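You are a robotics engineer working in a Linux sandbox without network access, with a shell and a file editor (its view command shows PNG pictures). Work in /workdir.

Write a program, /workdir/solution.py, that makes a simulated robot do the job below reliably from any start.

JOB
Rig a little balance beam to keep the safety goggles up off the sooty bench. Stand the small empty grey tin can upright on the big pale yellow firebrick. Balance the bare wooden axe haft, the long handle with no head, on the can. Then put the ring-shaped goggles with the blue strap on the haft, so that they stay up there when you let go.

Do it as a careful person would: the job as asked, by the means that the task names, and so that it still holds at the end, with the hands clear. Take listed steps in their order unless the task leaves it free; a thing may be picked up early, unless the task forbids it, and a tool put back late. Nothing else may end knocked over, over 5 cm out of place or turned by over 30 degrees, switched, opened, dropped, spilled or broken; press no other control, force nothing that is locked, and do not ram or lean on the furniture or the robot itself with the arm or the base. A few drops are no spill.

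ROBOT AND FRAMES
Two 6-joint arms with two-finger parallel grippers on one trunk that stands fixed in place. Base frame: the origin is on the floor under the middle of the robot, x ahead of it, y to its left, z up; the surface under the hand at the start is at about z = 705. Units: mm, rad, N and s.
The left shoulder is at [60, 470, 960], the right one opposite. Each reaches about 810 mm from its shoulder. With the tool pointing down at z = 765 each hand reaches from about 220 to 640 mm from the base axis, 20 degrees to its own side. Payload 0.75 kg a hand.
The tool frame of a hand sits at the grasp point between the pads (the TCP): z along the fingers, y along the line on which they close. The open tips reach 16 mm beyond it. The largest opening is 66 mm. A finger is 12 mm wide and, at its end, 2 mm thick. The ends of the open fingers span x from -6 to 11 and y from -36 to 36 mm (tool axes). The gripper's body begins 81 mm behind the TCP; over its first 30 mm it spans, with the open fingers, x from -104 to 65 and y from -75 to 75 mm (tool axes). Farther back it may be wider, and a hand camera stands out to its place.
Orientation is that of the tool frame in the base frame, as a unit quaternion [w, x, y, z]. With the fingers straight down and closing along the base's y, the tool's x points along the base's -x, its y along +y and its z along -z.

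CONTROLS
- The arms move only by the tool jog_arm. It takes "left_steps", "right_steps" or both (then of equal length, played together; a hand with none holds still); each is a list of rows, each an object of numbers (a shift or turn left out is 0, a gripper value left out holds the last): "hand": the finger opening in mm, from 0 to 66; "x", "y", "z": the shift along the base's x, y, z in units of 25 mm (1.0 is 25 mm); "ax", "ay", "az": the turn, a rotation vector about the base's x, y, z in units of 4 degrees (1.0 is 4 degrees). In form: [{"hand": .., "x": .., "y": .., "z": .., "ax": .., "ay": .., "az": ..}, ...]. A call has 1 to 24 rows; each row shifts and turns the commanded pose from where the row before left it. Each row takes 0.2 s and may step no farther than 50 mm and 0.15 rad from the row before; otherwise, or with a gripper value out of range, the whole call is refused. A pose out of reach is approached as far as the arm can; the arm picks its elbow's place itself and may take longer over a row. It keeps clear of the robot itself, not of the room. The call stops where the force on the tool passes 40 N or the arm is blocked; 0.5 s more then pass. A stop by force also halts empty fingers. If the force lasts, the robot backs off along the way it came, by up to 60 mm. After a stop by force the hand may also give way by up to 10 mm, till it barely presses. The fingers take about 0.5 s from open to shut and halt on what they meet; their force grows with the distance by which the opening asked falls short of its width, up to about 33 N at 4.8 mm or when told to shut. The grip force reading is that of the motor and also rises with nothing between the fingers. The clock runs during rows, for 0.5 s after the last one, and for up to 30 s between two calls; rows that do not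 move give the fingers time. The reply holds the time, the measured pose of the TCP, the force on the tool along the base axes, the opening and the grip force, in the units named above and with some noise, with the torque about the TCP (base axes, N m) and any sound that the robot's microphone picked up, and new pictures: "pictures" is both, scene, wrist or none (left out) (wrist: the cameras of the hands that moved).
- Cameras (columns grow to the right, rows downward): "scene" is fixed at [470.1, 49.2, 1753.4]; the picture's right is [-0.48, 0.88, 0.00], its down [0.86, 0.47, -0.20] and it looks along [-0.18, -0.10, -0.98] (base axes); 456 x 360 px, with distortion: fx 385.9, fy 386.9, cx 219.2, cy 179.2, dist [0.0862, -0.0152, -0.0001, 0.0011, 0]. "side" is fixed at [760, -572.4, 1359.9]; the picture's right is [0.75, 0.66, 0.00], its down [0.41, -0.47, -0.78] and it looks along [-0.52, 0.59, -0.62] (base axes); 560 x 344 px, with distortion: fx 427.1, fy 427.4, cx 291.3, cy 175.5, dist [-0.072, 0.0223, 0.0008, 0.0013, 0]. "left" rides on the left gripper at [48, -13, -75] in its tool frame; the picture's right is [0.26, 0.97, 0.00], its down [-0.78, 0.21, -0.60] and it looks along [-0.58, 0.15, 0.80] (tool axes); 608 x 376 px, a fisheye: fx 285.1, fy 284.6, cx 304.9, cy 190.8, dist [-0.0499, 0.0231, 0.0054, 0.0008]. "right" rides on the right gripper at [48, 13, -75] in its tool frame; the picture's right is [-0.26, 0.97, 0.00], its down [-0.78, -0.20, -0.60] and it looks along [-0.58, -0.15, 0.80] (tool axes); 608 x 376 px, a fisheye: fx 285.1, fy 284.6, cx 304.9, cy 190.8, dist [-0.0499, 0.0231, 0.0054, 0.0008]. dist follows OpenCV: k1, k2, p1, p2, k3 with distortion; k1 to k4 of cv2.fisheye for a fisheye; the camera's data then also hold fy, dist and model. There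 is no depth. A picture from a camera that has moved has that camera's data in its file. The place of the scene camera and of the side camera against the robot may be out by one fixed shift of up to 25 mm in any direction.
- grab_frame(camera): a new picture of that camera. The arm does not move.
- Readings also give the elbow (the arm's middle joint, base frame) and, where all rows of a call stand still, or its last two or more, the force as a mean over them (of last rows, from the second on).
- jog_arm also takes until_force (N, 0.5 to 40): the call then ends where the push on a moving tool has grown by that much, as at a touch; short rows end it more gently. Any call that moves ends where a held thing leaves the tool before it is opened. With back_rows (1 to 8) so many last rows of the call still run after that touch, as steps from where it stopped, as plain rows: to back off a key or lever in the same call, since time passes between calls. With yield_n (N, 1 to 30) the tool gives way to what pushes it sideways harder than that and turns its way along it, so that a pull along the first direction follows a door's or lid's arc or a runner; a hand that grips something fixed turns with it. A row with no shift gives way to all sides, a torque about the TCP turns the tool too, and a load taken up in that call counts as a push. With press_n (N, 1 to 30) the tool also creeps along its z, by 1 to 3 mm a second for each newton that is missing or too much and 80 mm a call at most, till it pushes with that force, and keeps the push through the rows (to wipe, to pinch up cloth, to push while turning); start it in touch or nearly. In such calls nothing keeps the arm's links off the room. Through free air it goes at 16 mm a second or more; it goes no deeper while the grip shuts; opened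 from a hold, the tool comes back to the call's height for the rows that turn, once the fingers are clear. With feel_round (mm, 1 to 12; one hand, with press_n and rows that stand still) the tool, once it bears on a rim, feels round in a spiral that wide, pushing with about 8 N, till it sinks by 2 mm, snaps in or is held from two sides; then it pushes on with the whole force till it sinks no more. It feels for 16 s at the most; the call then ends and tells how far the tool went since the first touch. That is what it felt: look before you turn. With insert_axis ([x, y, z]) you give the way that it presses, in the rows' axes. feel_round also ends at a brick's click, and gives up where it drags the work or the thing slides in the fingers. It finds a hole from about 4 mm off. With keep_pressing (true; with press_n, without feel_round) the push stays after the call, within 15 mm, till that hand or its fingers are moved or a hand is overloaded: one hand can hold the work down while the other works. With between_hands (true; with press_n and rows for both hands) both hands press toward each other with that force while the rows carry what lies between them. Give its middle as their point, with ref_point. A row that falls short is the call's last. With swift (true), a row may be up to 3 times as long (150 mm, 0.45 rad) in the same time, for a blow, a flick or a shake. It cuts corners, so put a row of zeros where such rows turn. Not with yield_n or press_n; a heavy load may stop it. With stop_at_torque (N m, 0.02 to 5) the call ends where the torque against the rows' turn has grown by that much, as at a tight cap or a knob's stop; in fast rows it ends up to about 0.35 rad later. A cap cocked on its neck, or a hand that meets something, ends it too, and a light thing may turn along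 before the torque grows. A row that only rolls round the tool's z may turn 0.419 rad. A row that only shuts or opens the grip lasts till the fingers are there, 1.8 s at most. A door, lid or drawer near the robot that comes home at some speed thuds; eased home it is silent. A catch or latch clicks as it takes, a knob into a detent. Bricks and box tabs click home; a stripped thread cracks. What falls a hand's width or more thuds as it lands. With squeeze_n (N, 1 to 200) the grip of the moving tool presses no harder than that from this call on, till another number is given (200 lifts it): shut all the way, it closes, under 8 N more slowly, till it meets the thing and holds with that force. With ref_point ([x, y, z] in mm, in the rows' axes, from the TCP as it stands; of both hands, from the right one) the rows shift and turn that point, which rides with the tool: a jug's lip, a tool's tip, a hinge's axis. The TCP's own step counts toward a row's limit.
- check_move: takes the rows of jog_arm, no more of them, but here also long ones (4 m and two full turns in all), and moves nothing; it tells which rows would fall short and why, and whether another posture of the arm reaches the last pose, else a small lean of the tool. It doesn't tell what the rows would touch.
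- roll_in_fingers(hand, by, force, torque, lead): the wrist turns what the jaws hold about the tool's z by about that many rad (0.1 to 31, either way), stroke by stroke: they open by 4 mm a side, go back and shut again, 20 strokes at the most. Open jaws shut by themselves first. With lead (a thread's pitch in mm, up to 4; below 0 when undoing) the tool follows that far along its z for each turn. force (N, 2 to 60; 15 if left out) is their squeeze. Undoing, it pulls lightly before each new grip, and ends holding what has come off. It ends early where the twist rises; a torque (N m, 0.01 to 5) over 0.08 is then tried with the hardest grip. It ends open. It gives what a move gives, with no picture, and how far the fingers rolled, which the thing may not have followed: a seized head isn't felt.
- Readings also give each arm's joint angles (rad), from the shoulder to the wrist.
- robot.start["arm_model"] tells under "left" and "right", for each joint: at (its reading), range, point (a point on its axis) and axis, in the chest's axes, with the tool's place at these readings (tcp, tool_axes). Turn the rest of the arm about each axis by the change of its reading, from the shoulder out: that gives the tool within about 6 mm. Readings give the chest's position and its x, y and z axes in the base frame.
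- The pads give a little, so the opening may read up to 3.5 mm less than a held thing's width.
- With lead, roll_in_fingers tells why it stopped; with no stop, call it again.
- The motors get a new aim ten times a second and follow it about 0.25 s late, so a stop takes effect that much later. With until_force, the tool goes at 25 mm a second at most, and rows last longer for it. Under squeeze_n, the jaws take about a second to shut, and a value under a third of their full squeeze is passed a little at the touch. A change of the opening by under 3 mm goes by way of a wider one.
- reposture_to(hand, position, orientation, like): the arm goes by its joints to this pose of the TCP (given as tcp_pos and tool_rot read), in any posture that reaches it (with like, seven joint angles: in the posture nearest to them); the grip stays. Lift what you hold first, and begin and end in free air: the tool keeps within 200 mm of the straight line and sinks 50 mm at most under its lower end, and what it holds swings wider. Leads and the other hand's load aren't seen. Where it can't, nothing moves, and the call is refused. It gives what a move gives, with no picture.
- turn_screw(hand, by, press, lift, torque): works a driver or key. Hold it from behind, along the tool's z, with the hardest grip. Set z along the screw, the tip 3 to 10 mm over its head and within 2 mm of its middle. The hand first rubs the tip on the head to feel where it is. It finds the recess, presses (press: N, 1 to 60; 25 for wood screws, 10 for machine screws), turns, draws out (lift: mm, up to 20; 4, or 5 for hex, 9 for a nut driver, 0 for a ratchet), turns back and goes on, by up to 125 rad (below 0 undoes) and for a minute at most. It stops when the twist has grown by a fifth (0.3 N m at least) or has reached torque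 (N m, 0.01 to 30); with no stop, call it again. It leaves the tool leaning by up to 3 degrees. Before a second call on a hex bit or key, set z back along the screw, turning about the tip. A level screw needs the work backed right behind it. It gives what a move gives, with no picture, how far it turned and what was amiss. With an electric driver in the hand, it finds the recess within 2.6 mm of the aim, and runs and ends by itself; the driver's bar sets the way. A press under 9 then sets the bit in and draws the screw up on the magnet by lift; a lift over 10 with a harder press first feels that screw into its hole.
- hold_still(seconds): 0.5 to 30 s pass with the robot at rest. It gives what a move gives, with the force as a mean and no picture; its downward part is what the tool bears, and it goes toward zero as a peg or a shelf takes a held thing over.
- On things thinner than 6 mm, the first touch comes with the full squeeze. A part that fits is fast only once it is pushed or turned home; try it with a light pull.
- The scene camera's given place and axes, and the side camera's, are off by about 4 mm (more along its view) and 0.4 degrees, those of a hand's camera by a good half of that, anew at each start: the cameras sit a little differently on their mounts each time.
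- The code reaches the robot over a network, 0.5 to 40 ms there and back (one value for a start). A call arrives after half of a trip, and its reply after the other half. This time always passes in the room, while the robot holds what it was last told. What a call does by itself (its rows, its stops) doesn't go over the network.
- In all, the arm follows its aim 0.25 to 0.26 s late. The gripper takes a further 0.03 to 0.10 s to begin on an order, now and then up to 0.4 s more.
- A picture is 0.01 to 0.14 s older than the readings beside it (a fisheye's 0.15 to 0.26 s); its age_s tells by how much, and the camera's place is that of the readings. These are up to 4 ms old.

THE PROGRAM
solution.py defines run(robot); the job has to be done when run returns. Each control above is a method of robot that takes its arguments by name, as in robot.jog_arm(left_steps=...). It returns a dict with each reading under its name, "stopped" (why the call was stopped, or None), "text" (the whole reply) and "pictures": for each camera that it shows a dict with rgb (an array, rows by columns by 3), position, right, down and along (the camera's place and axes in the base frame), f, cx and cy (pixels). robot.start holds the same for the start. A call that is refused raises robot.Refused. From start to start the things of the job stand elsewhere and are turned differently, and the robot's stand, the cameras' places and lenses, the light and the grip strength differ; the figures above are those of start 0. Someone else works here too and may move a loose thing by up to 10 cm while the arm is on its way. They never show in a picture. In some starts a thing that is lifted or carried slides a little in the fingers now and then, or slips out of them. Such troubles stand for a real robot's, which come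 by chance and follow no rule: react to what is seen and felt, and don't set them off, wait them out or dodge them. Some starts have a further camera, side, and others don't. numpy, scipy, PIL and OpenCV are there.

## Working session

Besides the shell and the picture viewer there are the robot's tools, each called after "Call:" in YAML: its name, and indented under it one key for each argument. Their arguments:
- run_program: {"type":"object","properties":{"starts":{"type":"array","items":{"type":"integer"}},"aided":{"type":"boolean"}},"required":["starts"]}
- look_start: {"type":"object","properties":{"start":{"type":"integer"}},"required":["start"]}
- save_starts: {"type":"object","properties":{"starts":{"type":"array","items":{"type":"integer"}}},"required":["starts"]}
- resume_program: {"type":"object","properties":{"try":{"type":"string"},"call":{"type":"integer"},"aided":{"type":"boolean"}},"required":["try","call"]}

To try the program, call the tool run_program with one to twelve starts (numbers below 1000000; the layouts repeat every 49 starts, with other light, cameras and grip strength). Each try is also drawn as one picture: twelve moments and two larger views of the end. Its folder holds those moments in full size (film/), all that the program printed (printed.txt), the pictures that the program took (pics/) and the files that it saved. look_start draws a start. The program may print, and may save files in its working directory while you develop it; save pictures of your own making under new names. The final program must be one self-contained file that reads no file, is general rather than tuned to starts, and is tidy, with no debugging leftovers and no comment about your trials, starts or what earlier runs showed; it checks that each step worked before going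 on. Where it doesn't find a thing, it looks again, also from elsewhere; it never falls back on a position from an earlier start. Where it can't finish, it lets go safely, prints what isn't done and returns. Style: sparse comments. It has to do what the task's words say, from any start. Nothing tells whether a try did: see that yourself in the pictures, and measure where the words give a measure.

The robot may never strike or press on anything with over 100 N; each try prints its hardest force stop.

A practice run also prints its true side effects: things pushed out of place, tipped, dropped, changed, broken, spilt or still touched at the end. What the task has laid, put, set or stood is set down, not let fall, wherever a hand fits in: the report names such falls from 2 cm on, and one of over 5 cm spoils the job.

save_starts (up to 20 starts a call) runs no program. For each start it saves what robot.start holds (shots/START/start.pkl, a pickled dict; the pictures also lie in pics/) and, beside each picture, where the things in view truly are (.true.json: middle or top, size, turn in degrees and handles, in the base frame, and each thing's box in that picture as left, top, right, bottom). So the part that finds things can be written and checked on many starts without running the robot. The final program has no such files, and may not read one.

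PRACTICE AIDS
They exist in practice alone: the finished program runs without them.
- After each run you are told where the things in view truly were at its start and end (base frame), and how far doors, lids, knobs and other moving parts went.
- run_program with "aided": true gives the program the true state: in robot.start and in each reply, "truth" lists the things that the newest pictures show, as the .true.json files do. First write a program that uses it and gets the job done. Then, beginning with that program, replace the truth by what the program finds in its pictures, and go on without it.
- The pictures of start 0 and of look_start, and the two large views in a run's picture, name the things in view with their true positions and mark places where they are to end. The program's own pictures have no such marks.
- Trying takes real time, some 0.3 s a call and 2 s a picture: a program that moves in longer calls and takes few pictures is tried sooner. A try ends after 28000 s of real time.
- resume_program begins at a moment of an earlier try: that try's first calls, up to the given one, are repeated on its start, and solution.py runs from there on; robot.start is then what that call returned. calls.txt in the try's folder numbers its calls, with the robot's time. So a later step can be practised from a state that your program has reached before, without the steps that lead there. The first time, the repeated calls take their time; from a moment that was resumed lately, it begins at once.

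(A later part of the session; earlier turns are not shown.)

```bash
cd /workdir; ls; cat build.sh; wc -l src/*; cat src/a_geom.py
```

```text
__pycache__
ba.py
build.sh
core.py
crops.py
dev.py
fit0.py
gog.npy
kin.py
mont.py
pics
runs
shots
solution.py
src
start0
summ.py
t1.py
t2.py
t3.py
t4.py
t5.py
t6.py
t7.py
t8.py
t9.py
v
vis0.py
cat /workdir/src/[a-z]_*.py > /workdir/core.py
  241 src/a_geom.py
  129 src/b_pic.py
   65 src/c_arm.py
  214 src/d_world.py
  649 total
"""Stand the can on the firebrick, balance the axe haft on it and set the goggles on the haft.

The things are found by fitting their outlines to the pictures. The same fit calibrates the
arms and cameras as the job goes on. Units: mm and rad, base frame.
"""
import itertools

import cv2
import numpy as np
from scipy.interpolate import CubicSpline
from scipy.spatial.transform import Rotation

BENCH = 705.0
BRICK = np.array([230.0, 114.0, 64.0])
CAN_RADIUS, CAN_HEIGHT = 45.0, 120.0
HAFT_HALF, HAFT_HEIGHT = 230.0, 22.0
YELLOW, GREY, WHITE, BLUE = range(4)
SIDES = {'left': 1, 'right': -1}
UP = np.array([0.0, 0.0, 1.0])
DEG = np.pi / 180


class Trouble(Exception):
    """A step did not work out."""


# ---------------------------------------------------------------- geometry

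def rot(v):
    return cv2.Rodrigues(np.asarray(v, float))[0]


def rotvec(R):
    return Rotation.from_matrix(R).as_rotvec()


def wrap(a):
    return (a + np.pi) % (2 * np.pi) - np.pi


def flat(angle):
    return np.array([np.cos(angle), np.sin(angle), 0.0])


def bearing(v):
    return np.arctan2(v[1], v[0])


def lever(p):
    """Takes a twist about p to the same twist about the origin."""
    M = np.eye(6)
    M[:3, 3:] = np.cross(np.eye(3), p)
    return M


class Pose:
    def __init__(self, p=(0, 0, 0), R=np.eye(3)):
        self.p, self.R = np.array(p, float), np.array(R, float)

    def __matmul__(self, other):
        return Pose(self(other.p), self.R @ other.R)

    def __call__(self, points):
        return np.asarray(points, float) @ self.R.T + self.p

    def inv(self):
        return Pose(-self.p @ self.R, self.R.T)

    def shifted(self, d):
        return Pose(self.p + d, self.R)

    def nudged(self, twist):
        return Pose(self.p + twist[:3], rot(twist[3:]) @ self.R)

    def twist_to(self, other):
        return np.r_[other.p - self.p, rotvec(other.R @ self.R.T)]

    def tilt(self):
        return np.arccos(np.clip(self.R[2, 2], -1, 1))

    def yaw(self):
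        return bearing(self.R[:, 0])


def level(p, yaw=0.0):
    return Pose(p, rot(yaw * UP))


def hand_pose(p, heading, lean):
    """Fingers down and leaning toward the heading; they close level, across it."""
    return Pose(p, rot(heading * UP) @ rot([0, -lean, 0]) @ np.diag([-1.0, 1.0, -1.0]))


def heading_of(hand):
    return bearing(hand.R[:, 1]) - np.pi / 2


def pick(image, uv):
    i = np.rint(uv).astype(int)
    return image[np.clip(i[..., 1], 0, image.shape[0] - 1), np.clip(i[..., 0], 0, image.shape[1] - 1)]


def sample(image, uv):
    uv = uv.astype(np.float32)
    return cv2.remap(image, uv[..., 0], uv[..., 1], cv2.INTER_LINEAR, borderMode=cv2.BORDER_REPLICATE)


def sigmoid(x):
    return 1 / (1 + np.exp(-np.clip(x, -30, 30)))


# ---------------------------------------------------------------- shapes

class Mesh:
    """Quads from (grid of points, colour, closed) parts."""

    def __init__(self, *parts):
        points, faces, colours = [], [], []
        for grid, colour, closed in parts:
            index = np.arange(grid[..., 0].size).reshape(grid.shape[:2]) + sum(map(len, points))
            if closed:
                index = np.c_[index, index[:, 0]]
            quads = np.dstack([index[:-1, :-1], index[1:, :-1], index[1:, 1:], index[:-1, 1:]]).reshape(-1, 4)
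            points.append(grid.reshape(-1, 3))
            faces.append(quads)
            colours += [colour] * len(quads)
        self.points, self.faces, self.colours = np.vstack(points), np.vstack(faces), np.array(colours)
        beside = {}
        for i, face in enumerate(self.faces):
            for ends in zip(face, np.roll(face, 1)):
                beside.setdefault(tuple(sorted(ends)), []).append(i)
        self.edges = np.array(list(beside))
        self.beside = np.array([(f[0], f[-1]) for f in beside.values()])
        quads = self.points[self.faces]
        self.middles = quads.mean(1)
        self.normals = np.cross(quads[:, 2] - quads[:, 0], quads[:, 3] - quads[:, 1])

    def depth(self, picture, pose):
        """Distance per pixel; the pose is in the camera's frame."""
        image = np.full(picture.blind.shape, np.inf, np.float32)
        uv = np.rint(picture.project(pose(self.points)) * 16).astype(np.int32)
        middles = pose(self.middles)
        far = np.linalg.norm(middles, axis=1)
        for i in np.argsort(-far):
            if middles[i, 2] > 0:
                cv2.fillConvexPoly(image, uv[self.faces[i]], float(far[i]), shift=4)
        return image

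    def outline(self, picture, pose):
        """Points on the outline, their outward directions in the picture, and their colours."""
        uv = picture.project(pose(self.points))
        cover = np.zeros(2 * np.array(picture.blind.shape), np.uint8)
        for quad in np.rint((2 * uv + 0.5) * 16).astype(np.int32)[self.faces[pose(self.middles)[:, 2] > 0]]:
            cv2.fillConvexPoly(cover, quad, 1, shift=4)
        front = np.sum(self.normals * (pose.inv().p - self.middles), 1) > 0
        a, b = self.beside.T
        edge = np.flatnonzero((a == b) | (front[a] != front[b]))
        run = uv[self.edges[edge, 1]] - uv[self.edges[edge, 0]]
        length = np.hypot(*run.T) + 1e-9
        ends = np.cumsum(length)
        at = np.arange(0, ends[-1], np.clip(ends[-1] / 250, 2, 6))
        j = np.searchsorted(ends, at)
        edge, part = edge[j], ((ends[j] - at) / length[j])[:, None]
        X = self.points[self.edges[edge, 0]] * part + self.points[self.edges[edge, 1]] * (1 - part)
        u, n = picture.project(pose(X)), (run[j] / length[j, None])[:, ::-1] * [1, -1]
        ahead, behind = pick(cover, 2 * (u + 1.2 * n) + 0.5), pick(cover, 2 * (u - 1.2 * n) + 0.5)
        inward = np.sum((picture.project(pose(0.99 * X + 0.01 * self.middles[a[edge]])) - u) * n, 1) > 0
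        n[np.where(ahead == behind, inward, ahead > behind)] *= -1
        keep = (ahead + behind < 2) & (pose(X)[:, 2] > 0)
        return X[keep], n[keep], self.colours[a[edge]][keep]


def circle(count):
    a = np.linspace(0, 2 * np.pi, count, endpoint=False)
    return np.c_[np.cos(a), np.sin(a)]


def stack(ring, layers):
    return np.array([np.c_[ring * scale, np.full(len(ring), z)] for scale, z in layers])


def brick_mesh(whole):
    corners = np.array([[1, 1], [-1, 1], [-1, -1], [1, -1], [1, 1]]) * BRICK[:2] / 2
    ring = np.vstack([np.linspace(a, b, 8, endpoint=False) for a, b in zip(corners, corners[1:])])
    top = [(scale, BRICK[2]) for scale in (1, 0.75, 0.5, 0.25, 0.001)]
    return Mesh((stack(ring, [(1, 0), (1, 21), (1, 42)] * whole + top), YELLOW, True))


def can_mesh():
    wall = [(1, z) for z in np.linspace(0, CAN_HEIGHT, 7)]
    return Mesh((stack(CAN_RADIUS * circle(40), [(0.001, 0), *wall, (0.5, CAN_HEIGHT), (0.001, CAN_HEIGHT)]), GREY, True))


def haft_mesh():
    x = np.r_[-HAFT_HALF, np.linspace(-HAFT_HALF, HAFT_HALF, 24), HAFT_HALF]
    width = np.interp(np.abs(x), [40, 120, 190, 215, 230], [15.2, 16, 17.3, 17.2, 15.5])
    height = np.interp(np.abs(x), [120, 230], [10.6, 9.3])
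    width[[0, -1]] = height[[0, -1]] = 0.01
    ring = circle(20)
    return Mesh((np.array([np.c_[np.full(20, a), w * ring[:, 0], 11.3 + h * ring[:, 1]]
                           for a, w, h in zip(x, width, height)]), YELLOW, True))


def goggles_mesh():
    """The frame lies toward -y, its nose notch down; the strap sinks toward +y."""
    half = np.array([(0, 75.2), (24.5, 74.8), (49, 72), (66.5, 64.3), (75, 50), (75, 33.5), (69.5, 16.5),
                     (56, 5.5), (40.5, 3.4), (27, 11), (14.5, 18.8), (0, 22.3)])
    loop = np.vstack([half, half[-2::-1] * [-1, 1]])
    x, z = CubicSpline(np.arange(len(loop)), loop, bc_type='periodic')(np.arange(0, len(loop) - 1, 0.5)).T
    frame = np.array([np.c_[x, 0.0056 * x * x + y, z] for y in (-80.3, -59.8, -39.3)])
    half = np.array([(76.5, -6.2, 27), (80.8, 18.4, 22), (75.7, 41.4, 14.8), (58.2, 62, 6.2), (32.4, 74.3, 1), (0, 77.8, 0)])
    arc = np.vstack([half, half[-2::-1] * [-1, 1, 1]])
    arc = CubicSpline(np.arange(len(arc)), arc)(np.linspace(0, len(arc) - 1, 31))
    return Mesh((frame, WHITE, True), (np.array([arc, arc + 20.3 * UP]), BLUE, False))


SOLIDS = {'brick': brick_mesh(True), 'can': can_mesh(), 'haft': haft_mesh(), 'goggles': goggles_mesh()}
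# The brick's shaded sides look like the bench, so only its top is traced.
TRACED = dict(SOLIDS, brick=brick_mesh(False))
THINGS = list(SOLIDS)


def finger_sections(width):
    """Corners of each finger's cross sections from tip to root, in tool axes."""
    sections = [(16, (-4, 10), 3), (-25, (-10, 16), 23), (-45, (-14, 24), 42), (-81, (-22, 27), 44)]
    return np.array([[[(x, side * (width / 2 + y), z) for x in xs for y in (0, thick)]
                      for z, xs, thick in sections] for side in (-1, 1)], float)


def finger_points(width, count=6):
    sections = finger_sections(width)
    return np.linspace(sections[:, :-1], sections[:, 1:], count, axis=2)


BODY_POINTS = np.array(list(itertools.product(np.linspace(-104, 65, 9), np.linspace(-75, 75, 9), (-81, -111))))


def hand_points(width):
    return np.vstack([finger_points(width).reshape(-1, 3), BODY_POINTS])
```

```bash
cd /workdir; cat src/b_pic.py src/c_arm.py
```

```text
# ---------------------------------------------------------------- pictures

class Picture:
    """One picture with its lens, its blind parts and how well each pixel fits each colour."""

    def __init__(self, name, data, arm=None, bench_colour=None):
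        self.name, self.rgb = name, np.asarray(data['rgb'], np.float32)
        axes = np.array([data['right'], data['down'], data['along']], float).T
        self.given = Pose(data['position'], Rotation.from_matrix(axes).as_matrix())
        self.focal = np.array([data['f'], data.get('fy', data['f'])], float)
        self.centre = np.array([data['cx'], data['cy']], float)
        self.fisheye = data.get('model') == 'fisheye'
        self.dist = np.r_[data.get('dist', []), np.zeros(5)]
        self.blind = np.ones(self.rgb.shape[:2], np.uint8)
        self.blind[2:-2, 2:-2] = 0
        if arm:
            self.hide_fingers(arm)
        log = np.log(cv2.GaussianBlur(self.rgb, (0, 0), 0.6) + 12)
        self.bench_colour = self.find_bench_colour(log) if bench_colour is None else bench_colour
        if self.bench_colour is not None:
            log = log - self.bench_colour
        r, g, b = np.moveaxis(log, -1, 0)
        light, cool, green = g, b - r, g - (r + b) / 2
        self.tones = np.dstack([light, 1.6 * cool, 3 * green])
        pale = sigmoid((cool - 0.17) / 0.05)
        self.chance = np.dstack([sigmoid((light + 4 * green - 0.45) / 0.12) * sigmoid((0.33 - cool) / 0.06),
                                 pale * sigmoid((0.7 - cool) / 0.08) * sigmoid((0.5 - light) / 0.1),
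                                 pale * sigmoid((0.7 - cool) / 0.08) * sigmoid((light - 0.05) / 0.12),
                                 sigmoid((cool - 0.5) / 0.12)]).astype(np.float32)

    def project(self, P):
        """Pixels of points given in the camera's frame."""
        k, r = self.dist, np.hypot(P[..., 0], P[..., 1]) + 1e-9
        if self.fisheye:
            t = np.minimum(np.arctan2(r, P[..., 2]), 1.6)
            s = t * t
            xy = P[..., :2] * (t * (1 + s * (k[0] + s * (k[1] + s * (k[2] + s * k[3])))) / r)[..., None]
        else:
            z = np.maximum(P[..., 2], r / 1.5)
            x, y = P[..., 0] / z, P[..., 1] / z
            s = x * x + y * y
            g = 1 + s * (k[0] + s * (k[1] + s * k[4]))
            xy = np.stack([x * g + 2 * k[2] * x * y + k[3] * (s + 2 * x * x),
                           y * g + k[2] * (s + 2 * y * y) + 2 * k[3] * x * y], -1)
        return xy * self.focal + self.centre

    def hide_fingers(self, arm):
        to_camera = self.given.inv() @ arm.read
        fingers = finger_points(arm.width, 9)
        fingers[:, 1:, :, 1::2, 1] *= np.linspace(1, 1.5, 18).reshape(2, 9, 1)
        cover = np.zeros_like(self.blind)
        for piece in fingers.reshape(6, -1, 3):
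            cv2.fillConvexPoly(cover, cv2.convexHull(self.project(to_camera(piece)).astype(np.int32)), 1)
        rows, columns = np.indices(cover.shape)
        cover[np.hypot(columns - self.centre[0], rows - self.centre[1]) > 1.07 * self.focal[0]] = 1
        self.blind |= cv2.dilate(cover, np.ones((9, 9), np.uint8))

    def find_bench_colour(self, log):
        spots = np.array(list(itertools.product(range(320, 620, 10), range(-600, 600, 10), [BENCH])))
        uv = self.project(self.given.inv()(spots))
        colours = pick(log, uv[pick(self.blind, uv) == 0])
        if len(colours) < 300:
            return None
        warmth = colours[:, 0] - colours[:, 2]
        return np.median(colours[warmth >= np.percentile(warmth, 35)], 0)

    def edges(self, uv, normals, colours, reach):
        """Along each normal: how far off the thing's edge lies, and how sure that is."""
        steps = np.arange(-reach - 3, reach + 3.1, 0.5)
        line, rows = uv[:, None] + steps[:, None] * normals[:, None], np.arange(len(uv))
        tones, rgb, blind = sample(self.tones, line), sample(self.rgb, line), pick(self.blind, line)
        chance = sample(self.chance, line)[rows, :, colours]
        jump = np.linalg.norm(tones[:, 8:-4] - tones[:, 4:-8], axis=2)
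        inside = (chance[:, :-12] + chance[:, 2:-10] + chance[:, 4:-8]) / 3
        inside = np.where(colours[:, None] == BLUE, np.maximum(inside, chance[:, 4:-8]), inside)
        outside = (chance[:, 12:] + chance[:, 10:-2] + chance[:, 8:-4]) / 3
        score = jump / (jump + 0.25) * (0.1 + inside) * (1.1 - outside) * (1 - (blind[:, :-12] | blind[:, 12:]))
        steps = steps[6:-6]
        best = np.argmax(score * np.exp(-0.5 * (steps / reach) ** 2), 1)
        slope = np.linalg.norm(rgb[:, 8:-4] - rgb[:, 4:-8], axis=2)
        near = np.abs(np.arange(len(steps)) - best[:, None]) <= 2
        j = np.clip(np.argmax(slope * near, 1), 1, len(steps) - 2)
        a, b, c = slope[rows, j - 1], slope[rows, j], slope[rows, j + 1]
        fine = np.clip(0.25 * (c - a) / np.maximum(2 * b - a - c, 1e-3), -0.5, 0.5)
        return steps[j] + fine, np.clip(3 * score[rows, best] - 0.25, 0, 1)

    def candidates(self, camera, name, rest, count=5):
        """Likely poses on the bench of a thing that lies like `rest`."""
        cell, pad = 4.0, 66
        xs, ys = np.arange(220, 680, cell), np.arange(-680, 680, cell)
        gx, gy = np.meshgrid(xs[0] + cell * np.arange(-pad, len(xs) + pad),
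                             ys[0] + cell * np.arange(-pad, len(ys) + pad), indexing='ij')
        to_camera, planes = camera.inv(), {}

        def plane(colour, z, inside):
            key = colour, 16 * round(z / 16), inside
            if key not in planes:
                uv = self.project(to_camera(np.dstack([gx, gy, np.full_like(gx, rest.p[2] + key[1])])))
                chance = sample(np.ascontiguousarray(self.chance[..., colour]), uv)
                if colour == BLUE:
                    chance = cv2.dilate(chance, np.ones((3, 3), np.uint8))
                planes[key] = (chance - 0.5 if inside else -0.7 * chance) * (1 - pick(self.blind, uv))
            return planes[key]

        mesh = TRACED[name]
        some = np.linspace(0, len(mesh.middles) - 1, 47).astype(int)
        middles = mesh.middles @ rest.R.T
        marks = [(middles[i], mesh.colours[i], True) for i in some]
        body = (mesh.points @ rest.R.T)
        hull = cv2.convexHull(np.float32((body[:, None, :2] + 16 * circle(12)).reshape(-1, 2)))[:, 0]
        hull = np.vstack([hull, hull[:1]])
        run = np.r_[0, np.cumsum(np.hypot(*np.diff(hull, axis=0).T))]
        for at in np.linspace(0, run[-1], 47, endpoint=False):
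            marks.append((np.array([*(np.interp(at, run, h) for h in hull.T), middles[:, 2].mean()]), mesh.colours[0], False))
        yaws = np.arange(0, 360 if name == 'goggles' else 180, 3 if name == 'haft' else 10) * DEG
        scores = np.zeros((len(yaws), len(xs), len(ys)), np.float32)
        for score, yaw in zip(scores, yaws):
            turn = rot(yaw * UP)
            for X, colour, inside in marks:
                i, j = np.rint((turn @ X)[:2] / cell).astype(int) + pad
                score += plane(colour, X[2], inside)[i:i + len(xs), j:j + len(ys)]
        best, found = scores.max(0), []
        while len(found) < count and best.max() > 0:
            i, j = np.unravel_index(best.argmax(), best.shape)
            found.append(Pose([xs[i], ys[j], rest.p[2]], rot(yaws[scores[:, i, j].argmax()] * UP) @ rest.R))
            best[np.hypot(xs[:, None] - xs[i], ys - ys[j]) < 45] = 0
        return found


# ---------------------------------------------------------------- arms

class Arm:
    """Kinematics and latest readings of one arm."""
    JOINTS = [0, 1, 3, 4, 5, 6]
    FRICTION = np.array([0.010, 0.014, 0.009, 0.016, 0.006, 0.016])

    def __init__(self, side, start):
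        model = {key: np.array(value) for key, value in start['arm_model'][side].items()}
        chest = Pose(start['chest position'], np.array(start['chest axes']).T)
        self.side, self.sign = side, SIDES[side]
        self.zero, self.limits = model['at'][self.JOINTS], model['range'][self.JOINTS]
        self.pivots, self.axes = chest(model['point'][self.JOINTS]), model['axis'][self.JOINTS] @ chest.R.T
        self.axes /= np.linalg.norm(self.axes, axis=1, keepdims=True)
        self.tip = Pose(chest(model['tcp']), Rotation.from_matrix(chest.R @ model['tool_axes'].T).as_matrix())
        self.shoulder = self.pivots[1]
        self.upper, self.fore, self.hand = np.linalg.norm(np.diff([*self.pivots[[1, 2, 4]], self.tip.p], axis=0), axis=1)
        self.play = np.zeros(6)
        self.take(start)

    def take(self, reply):
        w, x, y, z = reply[self.side + '_tool_rot']
        self.read = Pose(reply[self.side + '_tcp_pos'], Rotation.from_quat([x, y, z, w]).as_matrix())
        self.q = self.solve(self.read, np.array(reply[self.side + '_joint angles'])[self.JOINTS])[0]
        self.width = float(reply[self.side + '_grip_width'])
        self.force = np.array(reply[self.side + '_contact_force'])

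    def chain(self, q):
        """The tool's pose, the joints' places and the Jacobian at the TCP."""
        link, pivots, axes = Pose(), [], []
        for pivot, axis, angle in zip(self.pivots, self.axes, q - self.zero):
            pivots.append(link(pivot))
            axes.append(link.R @ axis)
            turn = rot(axis * angle)
            link = link @ Pose(pivot - turn @ pivot, turn)
        tool, pivots, axes = link @ self.tip, np.array(pivots), np.array(axes)
        return tool, pivots, np.vstack([np.cross(axes, tool.p - pivots).T, axes.T])

    def solve(self, goal, q):
        """Joint angles for a pose, from a guess, and how far they miss it."""
        scale = np.repeat([1.0, 200.0], 3)
        for _ in range(30):
            tool, _, J = self.chain(q)
            miss, J = tool.twist_to(goal) * scale, J * scale[:, None]
            if np.linalg.norm(miss) < 0.02:
                break
            step = np.linalg.solve(J.T @ J + 25 * np.eye(6), J.T @ miss)
            q = q + step * min(1, 0.3 / np.abs(step).max())
        return q, np.linalg.norm(miss)

    def room(self, hand):
        """The least margin, about in mm, to full stretch and to awkward wrist postures."""
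        span = hand.p - self.hand * hand.R[:, 2] - self.shoulder
        far = np.linalg.norm(span)
        stretch = self.upper + self.fore - far
        if stretch < 1 or far < 150:
            return min(stretch, far - 150)
        pitch = np.arccos(span[2] / far) + np.arccos((self.fore ** 2 + far ** 2 - self.upper ** 2) / (2 * self.fore * far))
        x, y, z = hand.R[:, 2] @ rot(bearing(span) * UP) @ rot([0, pitch, 0])
        bend, swivel = np.arccos(np.clip(z, -1, 1)), np.arctan2(y, x)
        roll = wrap(heading_of(hand) - bearing(span))
        return min(stretch, far - 240, 150 * (bend - 0.15), 150 * (2.1 - bend),
                   100 * (1.7 - abs(swivel)), 100 * (2.95 - abs(roll) - 0.5 * abs(swivel)))
```

```bash
cd /workdir; cat src/d_world.py; cat t9.py; cat dev.py; cat solution.py; cat mont.py; cat vis0.py
```

```text
# ---------------------------------------------------------------- what is known

def spread(shift, turn):
    return np.r_[np.broadcast_to(shift, 3), np.broadcast_to(turn, 3) * DEG]


class World:
    """A Kalman filter over the errors of arms and cameras and the poses of the things."""
    SLACK = spread(1.5, 0.15)

    def __init__(self, arms):
        self.arms, self.base, self.holder = arms, {}, {}
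        names = [(side, part) for side in SIDES for part in ('joints', 'slack', 'mount')] + ['scene', 'side', 'bloom'] + THINGS
        self.at = {name: slice(6 * i, 6 * i + 6) for i, name in enumerate(names)}
        self.x, self.P = np.zeros(6 * len(names)), np.eye(6 * len(names))
        for side, arm in arms.items():
            self.forget((side, 'slack'), self.SLACK)
            self.forget((side, 'mount'), spread(2.2, 0.25))
            # The joint errors turn the hand by degrees but shift its tip by millimetres only.
            J, i = arm.chain(arm.q)[2][:3] / 5, self.at[side, 'joints']
            self.P[i, i] = np.linalg.inv(np.diag((np.array([1.2, 1.5, 2, 3, 3, 3]) * DEG) ** -2.0) + J.T @ J)
        for camera in ('scene', 'side'):
            self.forget(camera, spread(14, 0.45))
        self.postures = {side: arm.read for side, arm in arms.items()}
        self.random = np.random.default_rng(0)

    def forget(self, key, deviation):
        i = self.at[key]
        self.x[i] = self.P[i] = self.P[:, i] = 0
        self.P[i, i] = np.diag(np.square(deviation))

    def loosen(self, key, deviation):
        i = self.at[key]
        self.P[i, i] += np.diag(np.square(deviation))

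    def state(self):
        return self.x.copy(), self.P.copy(), dict(self.base), dict(self.holder)

    def restore(self, state):
        self.x, self.P, self.base, self.holder = (part.copy() for part in state)

    def put(self, name, pose, deviation, holder=None):
        """Start a thing's estimate anew; a held thing is kept in the frame of its hand."""
        self.holder[name] = holder
        self.base[name] = self.hand(holder).inv() @ pose if holder else pose
        self.forget(name, deviation)

    def lose(self, name):
        self.base.pop(name, None)
        self.holder[name] = None

    def arms_moved(self):
        for side, arm in self.arms.items():
            twist, i = self.postures[side].twist_to(arm.read), self.at[side, 'slack']
            keep = np.exp(-np.linalg.norm(twist * np.repeat([1, 200], 3)) / 200)
            self.x[i] *= keep
            self.P[i] *= keep
            self.P[:, i] *= keep
            self.loosen((side, 'slack'), self.SLACK * np.sqrt(1 - keep ** 2))
            self.postures[side] = arm.read

    def hand(self, side, effect=False):
        """The hand's true pose and, if asked, how the state moves it."""
        arm = self.arms[side]
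        tool, _, J = arm.chain(arm.q + self.x[self.at[side, 'joints']])
        tool = tool.nudged(self.x[self.at[side, 'slack']])
        if not effect:
            return tool
        A = np.zeros((6, len(self.x)))
        A[:, self.at[side, 'joints']], A[:, self.at[side, 'slack']] = lever(tool.p) @ J, lever(tool.p)
        return tool, A

    def carried(self, key, local, side):
        parent, A = self.hand(side, True) if side else (Pose(), np.zeros((6, len(self.x))))
        pose = parent @ local.nudged(self.x[self.at[key]])
        A[:, self.at[key]] = lever(pose.p) @ np.kron(np.eye(2), parent.R)
        return pose, A

    def thing(self, name):
        return self.carried(name, self.base[name], self.holder[name])

    def pose(self, name):
        return self.thing(name)[0]

    def camera(self, picture):
        if picture.name in SIDES:
            return self.carried((picture.name, 'mount'), self.arms[picture.name].read.inv() @ picture.given, picture.name)
        return self.carried(picture.name, picture.given, None)

    def arm_depth(self, picture):
        """Distance per pixel to the arms."""
        image, to_camera = np.full(picture.blind.shape, np.inf, np.float32), self.camera(picture)[0].inv()
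        for side, arm in self.arms.items():
            if side == picture.name:
                continue
            hand, pivots = self.hand(side), arm.chain(arm.q)[1]
            links = np.linspace(pivots[[1, 2, 4]], [*pivots[[2, 4]], hand([0, 0, -125])], 8).reshape(-1, 1, 3)
            pieces = list(links + 42 * np.array(list(itertools.product((-1, 0, 1), repeat=3))) / 1.2)
            pieces += [hand(BODY_POINTS * [1.15, 1, 1]), *hand(finger_points(arm.width)).reshape(6, -1, 3)]
            for piece in sorted(map(to_camera, pieces), key=lambda P: -np.linalg.norm(P.mean(0))):
                if piece[:, 2].min() > 10:
                    cv2.fillConvexPoly(image, cv2.convexHull(picture.project(piece).astype(np.int32)),
                                       float(np.linalg.norm(piece.mean(0))))
        return image

    def fronts(self, picture, names):
        """For each thing, the distance per pixel to whatever may hide it."""
        to_camera, arms = self.camera(picture)[0].inv(), self.arm_depth(picture)
        depths = {name: SOLIDS[name].depth(picture, to_camera @ self.pose(name)) for name in self.base}
        return {name: cv2.erode(np.min([arms - 30] + [d for other, d in depths.items() if other != name], 0),
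                                np.ones((5, 5), np.uint8)) for name in names}

    def trace(self, picture, names, fronts):
        """The visible outline points, and how each moves in the picture with the state."""
        camera, camera_effect = self.camera(picture)
        to_camera, parts = camera.inv(), []
        for k, name in enumerate(names):
            pose, effect = self.thing(name)
            X, normals, colours = TRACED[name].outline(picture, to_camera @ pose)
            X = pose(X)
            uv = picture.project(to_camera(X))
            seen = (pick(picture.blind, uv) == 0) & (np.linalg.norm(X - camera.p, axis=1) < pick(fronts[name], uv) + 4)
            X, uv = X[seen], uv[seen]
            G = np.stack([picture.project(to_camera(X + 0.01 * e)) - uv for e in np.eye(3)], -1) / 0.01
            D = np.concatenate([G, np.cross(X[:, None], G)], -1) @ (effect - camera_effect)
            D[np.arange(len(X)), :, self.at['bloom'].start + colours[seen]] = normals[seen]
            uv = uv + normals[seen] * self.x[self.at['bloom']][colours[seen], None]
            parts.append((uv, normals[seen], colours[seen], D, np.full(len(X), k)))
        return [np.concatenate(part) for part in zip(*parts)]

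    def rough_match(self, picture, uv, normals, colours, D):
        """A random search along the ways in which the outlines are least certain."""
        some = np.linspace(0, len(uv) - 1, min(len(uv), 200)).astype(int)
        uv, normals, colours, D = uv[some], normals[some], colours[some], D[some]
        _, sizes, ways = np.linalg.svd(D.reshape(2 * len(uv), -1), full_matrices=False)
        ways = ways[sizes > 1.5 * np.sqrt(len(uv))][:6]
        if not len(ways):
            return np.zeros(D.shape[-1])
        D, index = D @ ways.T, np.arange(len(uv))
        tries = 1.2 * self.random.normal(size=(1500, len(ways)))
        tries[0] = 0
        for gap, jitter in ((5, 0.3), (4, 0.15), (3, 0.08), (2.5, 0.04), (2.5, 0)):
            moved = uv + np.einsum('nij,tj->tni', D, tries)
            inner = np.where(colours == BLUE, 1.0, gap)[:, None] * normals
            score = (pick(picture.chance, moved - inner) - pick(picture.chance, moved + gap * normals))[:, index, colours]
            score = np.sum(score * (1 - pick(picture.blind, moved + gap * normals)), 1) - 0.01 * len(uv) * np.sum(tries ** 2, 1)
            best = tries[np.argsort(-score)[:15]]
            tries = np.vstack([best, np.repeat(best, 25, 0) + jitter * self.random.normal(size=(375, len(ways)))])
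        return best[0] @ ways

    def fit(self, picture, names):
        """Update on the outlines of these things. Gives each one's points in view and the share borne out."""
        self.forget('bloom', np.full(6, 0.4))
        result = {name: (0, 0.0) for name in names}
        if not names or picture.bench_colour is None:
            return result
        prior, root = self.x.copy(), np.linalg.cholesky(self.P + 1e-12 * np.eye(len(self.x)))
        fronts = self.fronts(picture, names)
        uv, normals, colours, D, _ = self.trace(picture, names, fronts)
        if len(uv) < 12:
            return result
        z = self.rough_match(picture, uv, normals, colours, D @ root)
        for reach in (9, 6, 4, 3, 3):
            self.x = prior + root @ z
            if reach in (9, 4):
                fronts = self.fronts(picture, names)
            uv, normals, colours, D, owner = self.trace(picture, names, fronts)
            if len(uv) < 12:
                self.x = prior
                return result
            off, sure = picture.edges(uv, normals, colours, reach)
            J = np.einsum('ni,nij->nj', normals, D) @ root
            aim = off + J @ z
            for _ in range(4):
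                weight = sure / (1 + ((aim - J @ z) / (reach / 4)) ** 2) / 1.5 ** 2
                H = np.eye(len(z)) + J.T @ (weight[:, None] * J)
                z = np.linalg.solve(H, J.T @ (weight * aim))
        self.x, self.P = prior + root @ z, root @ np.linalg.solve(H, root.T)
        good = (np.abs(aim - J @ z) < 1.5) * np.minimum(1, 2 * sure)
        return {name: (int(np.sum(owner == k)), float(good[owner == k].mean()) if np.any(owner == k) else 0.0)
                for k, name in enumerate(names)}

    def observe(self, picture):
        """Update on all known things. Gives those that are seen and those that are missing from their place."""
        names, missing = [name for name in THINGS if name in self.base], []
        while True:
            before = self.state()
            result = self.fit(picture, names)
            weak = [name for name in names if result[name][0] and result[name][1] < 0.35]
            if not weak:
                return [name for name in names if result[name][0] >= 25], missing
            self.restore(before)
            worst = min(weak, key=lambda name: result[name][1])
            names.remove(worst)
            if result[worst][0] >= 40:
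                missing.append(worst)

    def search(self, picture, name, rests=(level(BENCH * UP),)):
        """Look for a thing all over the bench."""
        before, best = self.state(), (0, None)
        if picture.bench_colour is None:
            return False
        for rest in rests:
            for pose in picture.candidates(self.camera(picture)[0], name, rest):
                self.put(name, pose, spread([25, 25, 0.5], [0.4, 0.4, 10]))
                count, share = self.fit(picture, [name])[name]
                if count >= 40 and share > 0.5 and share * count ** 0.25 > best[0]:
                    best = share * count ** 0.25, self.state()
                self.restore(before)
        if best[1]:
            self.restore(best[1])
        return best[1] is not None


import sys,time,pickle,json,glob
from core import *
from vis0 import truth,start
np.set_printoptions(suppress=True,linewidth=200)
key={'brick':'firebrick','can':'can','haft':'haft','goggles':'goggles'}
for s in range(int(sys.argv[1]),int(sys.argv[2])):
    st=start(s);T=truth(s);arms={k:Arm(k,st) for k in SIDES};W=World(arms);t0=time.time()
    P={c:Picture(c,d,arms.get(c)) for c,d in st['pictures'].items()}
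    o=f'{s:2d} '
    for n in THINGS:
        if not W.search(P['scene'],n): o+=f'[no {n}] ';W.search(P['side'],n)
    for c in['scene','side','left','right']:
        seen,miss=W.observe(P[c]);S=W.state();r=W.fit(P[c],[n for n in THINGS if n in W.base]);W.restore(S)
        o+=c[:2]+':'+','.join(f'{v[1]*10:.0f}' if v[0]>=25 else '-' for v in r.values())+(' MISS'+str(miss) if miss else '')+' '
    for n in THINGS:
        if n in W.base:
            p=W.pose(n);t=T[key[n]];dy=np.degrees(wrap((p.yaw()-t['yaw']*DEG)*(1 if n=='goggles' else 2)))/(1 if n=='goggles' else 2)
            o+=f"|{p.p[0]-t['centre'][0]:5.1f}{p.p[1]-t['centre'][1]:5.1f}"+(f"{dy:5.1f}" if n!='can' else '')
    print(o,f'{time.time()-t0:.1f}s',flush=True)
import pickle
class Logger:
    def __init__(s,robot):
        s._r=robot;s.start=robot.start;s.Refused=robot.Refused;s.log=[('start',{},robot.start)]
    def __getattr__(s,n):
        f=getattr(s._r,n)
        def g(**k):
            o=f(**k);s.log.append((n,k,o));return o
        return g
    def note(s,*a): s.log.append(('note',a,{}))
    def save(s): pickle.dump(s.log,open('log.pkl','wb'))
import sys; sys.path.insert(0,'/workdir')
import numpy as np
from kin import *
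from dev import Logger
class Arm:
    def __init__(s,robot,side):
        s.r=robot;s.side=side;s.p=np.array(robot.start[side+'_tcp_pos']);s.R=quat(robot.start[side+'_tool_rot'])
    def go(s,p,R,still=1,**k):
        p=np.array(p,float);d=p-s.p;w=rotvec(R@s.R.T)
        n=int(max(1,np.ceil(np.linalg.norm(d)/35),np.ceil(np.linalg.norm(w)/0.12)))
        rows=[dict(zip(['x','y','z','ax','ay','az'],[*map(float,d/n/25),*map(float,np.degrees(w)/n/4)]))]*n+[{}]*still
        while rows:
            o=s.r.jog_arm(**{s.side+'_steps':rows[:24]},**(k if len(rows)<=24 else {}));rows=rows[24:]
        s.p=p;s.R=R
        s.r.note('cmd',s.side,p,R)
        return o
def run(robot):
    robot=Logger(robot)
    T={t['name'].split()[-1]:t for t in robot.start['truth']}
    L=Arm(robot,'left');R=Arm(robot,'right')
    R.go([300,-480,1080],tool(0,0))
    def view(A,g,h,t,dist,zmin,lift=-.3):
        Rm=tool(h,t);look=Rm@np.array([-.58,.15 if A is L else -.15,.8]);look=look+[0,0,lift];look/=np.linalg.norm(look)
        p=g-look*dist-Rm@np.array([48,-13 if A is L else 13,-75]);p[2]=max(p[2],zmin)
        if p[0]<250 or p[0]>600: return
        o=A.go(p,Rm,still=2,pictures='wrist');T.update({t['name'].split()[-1]:t for t in o['truth']})
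    for dist,t,lf,z,hs in [(230,-20,-.3,830,range(-170,100,35)),(230,20,-.3,820,range(75,-171,-35)),(250,35,-.1,805,range(-110,60,25))]:
      for h in hs: view(L,np.array(T['goggles']['centre']),h,t,dist,z,lf)
    A=L if T['haft']['centre'][1]>0 else R
    if A is R: L.go([300,480,1080],tool(0,0))
    hf=T['haft'];u=np.array([np.cos(np.radians(hf['yaw'])),np.sin(np.radians(hf['yaw'])),0])
    for k,(h,t) in enumerate([(0,-30),(-170 if A is L else 170,15)]):
        A.go([A.p[0],A.p[1],930],A.R)
        for s in (-170,-60,60,170)[::1-2*k]: view(A,np.array(T['haft']['centre'])+s*u,h,t,230,880)
    robot.save()
import sys,pickle,cv2,numpy as np
def mont(ims,cols):
    h=max(i.shape[0] for i in ims);w=max(i.shape[1] for i in ims)
    rows=(len(ims)+cols-1)//cols
    M=np.zeros((rows*h,cols*w,3),np.uint8)
    for k,i in enumerate(ims): M[k//cols*h:k//cols*h+i.shape[0],k%cols*w:k%cols*w+i.shape[1]]=i
    return M
if __name__=='__main__':
    cam=sys.argv[1];a,b=int(sys.argv[2]),int(sys.argv[3]);cols=int(sys.argv[4])
    ims=[]
    for s in range(a,b):
        d=pickle.load(open(f'shots/{s}/start.pkl','rb'))
        im=d['pictures'][cam]['rgb'][...,::-1].copy()
        cv2.putText(im,str(s),(5,20),0,0.7,(0,255,0),2);ims.append(im)
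    cv2.imwrite(f'v/m_{cam}_{a}.png',mont(ims,cols))
import numpy as np, cv2, pickle, json, glob
from scipy.optimize import least_squares
from kin import *
class Cam:
    def __init__(s,pic):
        s.rgb=pic['rgb'];s.p=np.array(pic['position'],float)
        s.R=Rot.from_matrix(np.array([pic['right'],pic['down'],pic['along']],float).T).as_matrix()
        s.f=np.array([pic['f'],pic['fy']]);s.c=np.array([pic['cx'],pic['cy']]);s.k=np.array(pic['dist']);s.fish=pic['model']=='fisheye'
        s.h,s.w=s.rgb.shape[:2]
    def local(s,P):
        r=np.hypot(P[...,0],P[...,1])+1e-9;k=s.k
        if s.fish:
            t=np.minimum(np.arctan2(r,P[...,2]),1.6);u=t*t
            return P[...,:2]*(t*(1+u*(k[0]+u*(k[1]+u*(k[2]+u*k[3]))))/r)[...,None]*s.f+s.c
        z=np.maximum(P[...,2],r/1.5);x=P[...,0]/z;y=P[...,1]/z;u=x*x+y*y;g=1+u*(k[0]+u*(k[1]+u*k[4]))
        return np.stack([x*g+2*k[2]*x*y+k[3]*(u+2*x*x),y*g+k[2]*(u+2*y*y)+2*k[3]*x*y],-1)*s.f+s.c
    def proj(s,X): return s.local((X-s.p)@s.R)
    def ortho(s,z,x0=200,x1=720,y0=-620,y1=660,res=2.):
        xs=np.arange(x0,x1,res);ys=np.arange(y0,y1,res)
        G=np.stack([*np.meshgrid(xs,ys,indexing='ij'),np.full((len(xs),len(ys)),z)],-1)
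        uv=s.proj(G).astype(np.float32)
        return cv2.remap(s.rgb,uv[...,0],uv[...,1],cv2.INTER_LINEAR)
def truth(s):
    th={}
    for f in glob.glob(f'shots/{s}/pics/*.true.json'):
        for t in json.load(open(f))['things']: th[t['name'].split()[-1]]=t
    return th
def start(s): return pickle.load(open(f'shots/{s}/start.pkl','rb'))
```

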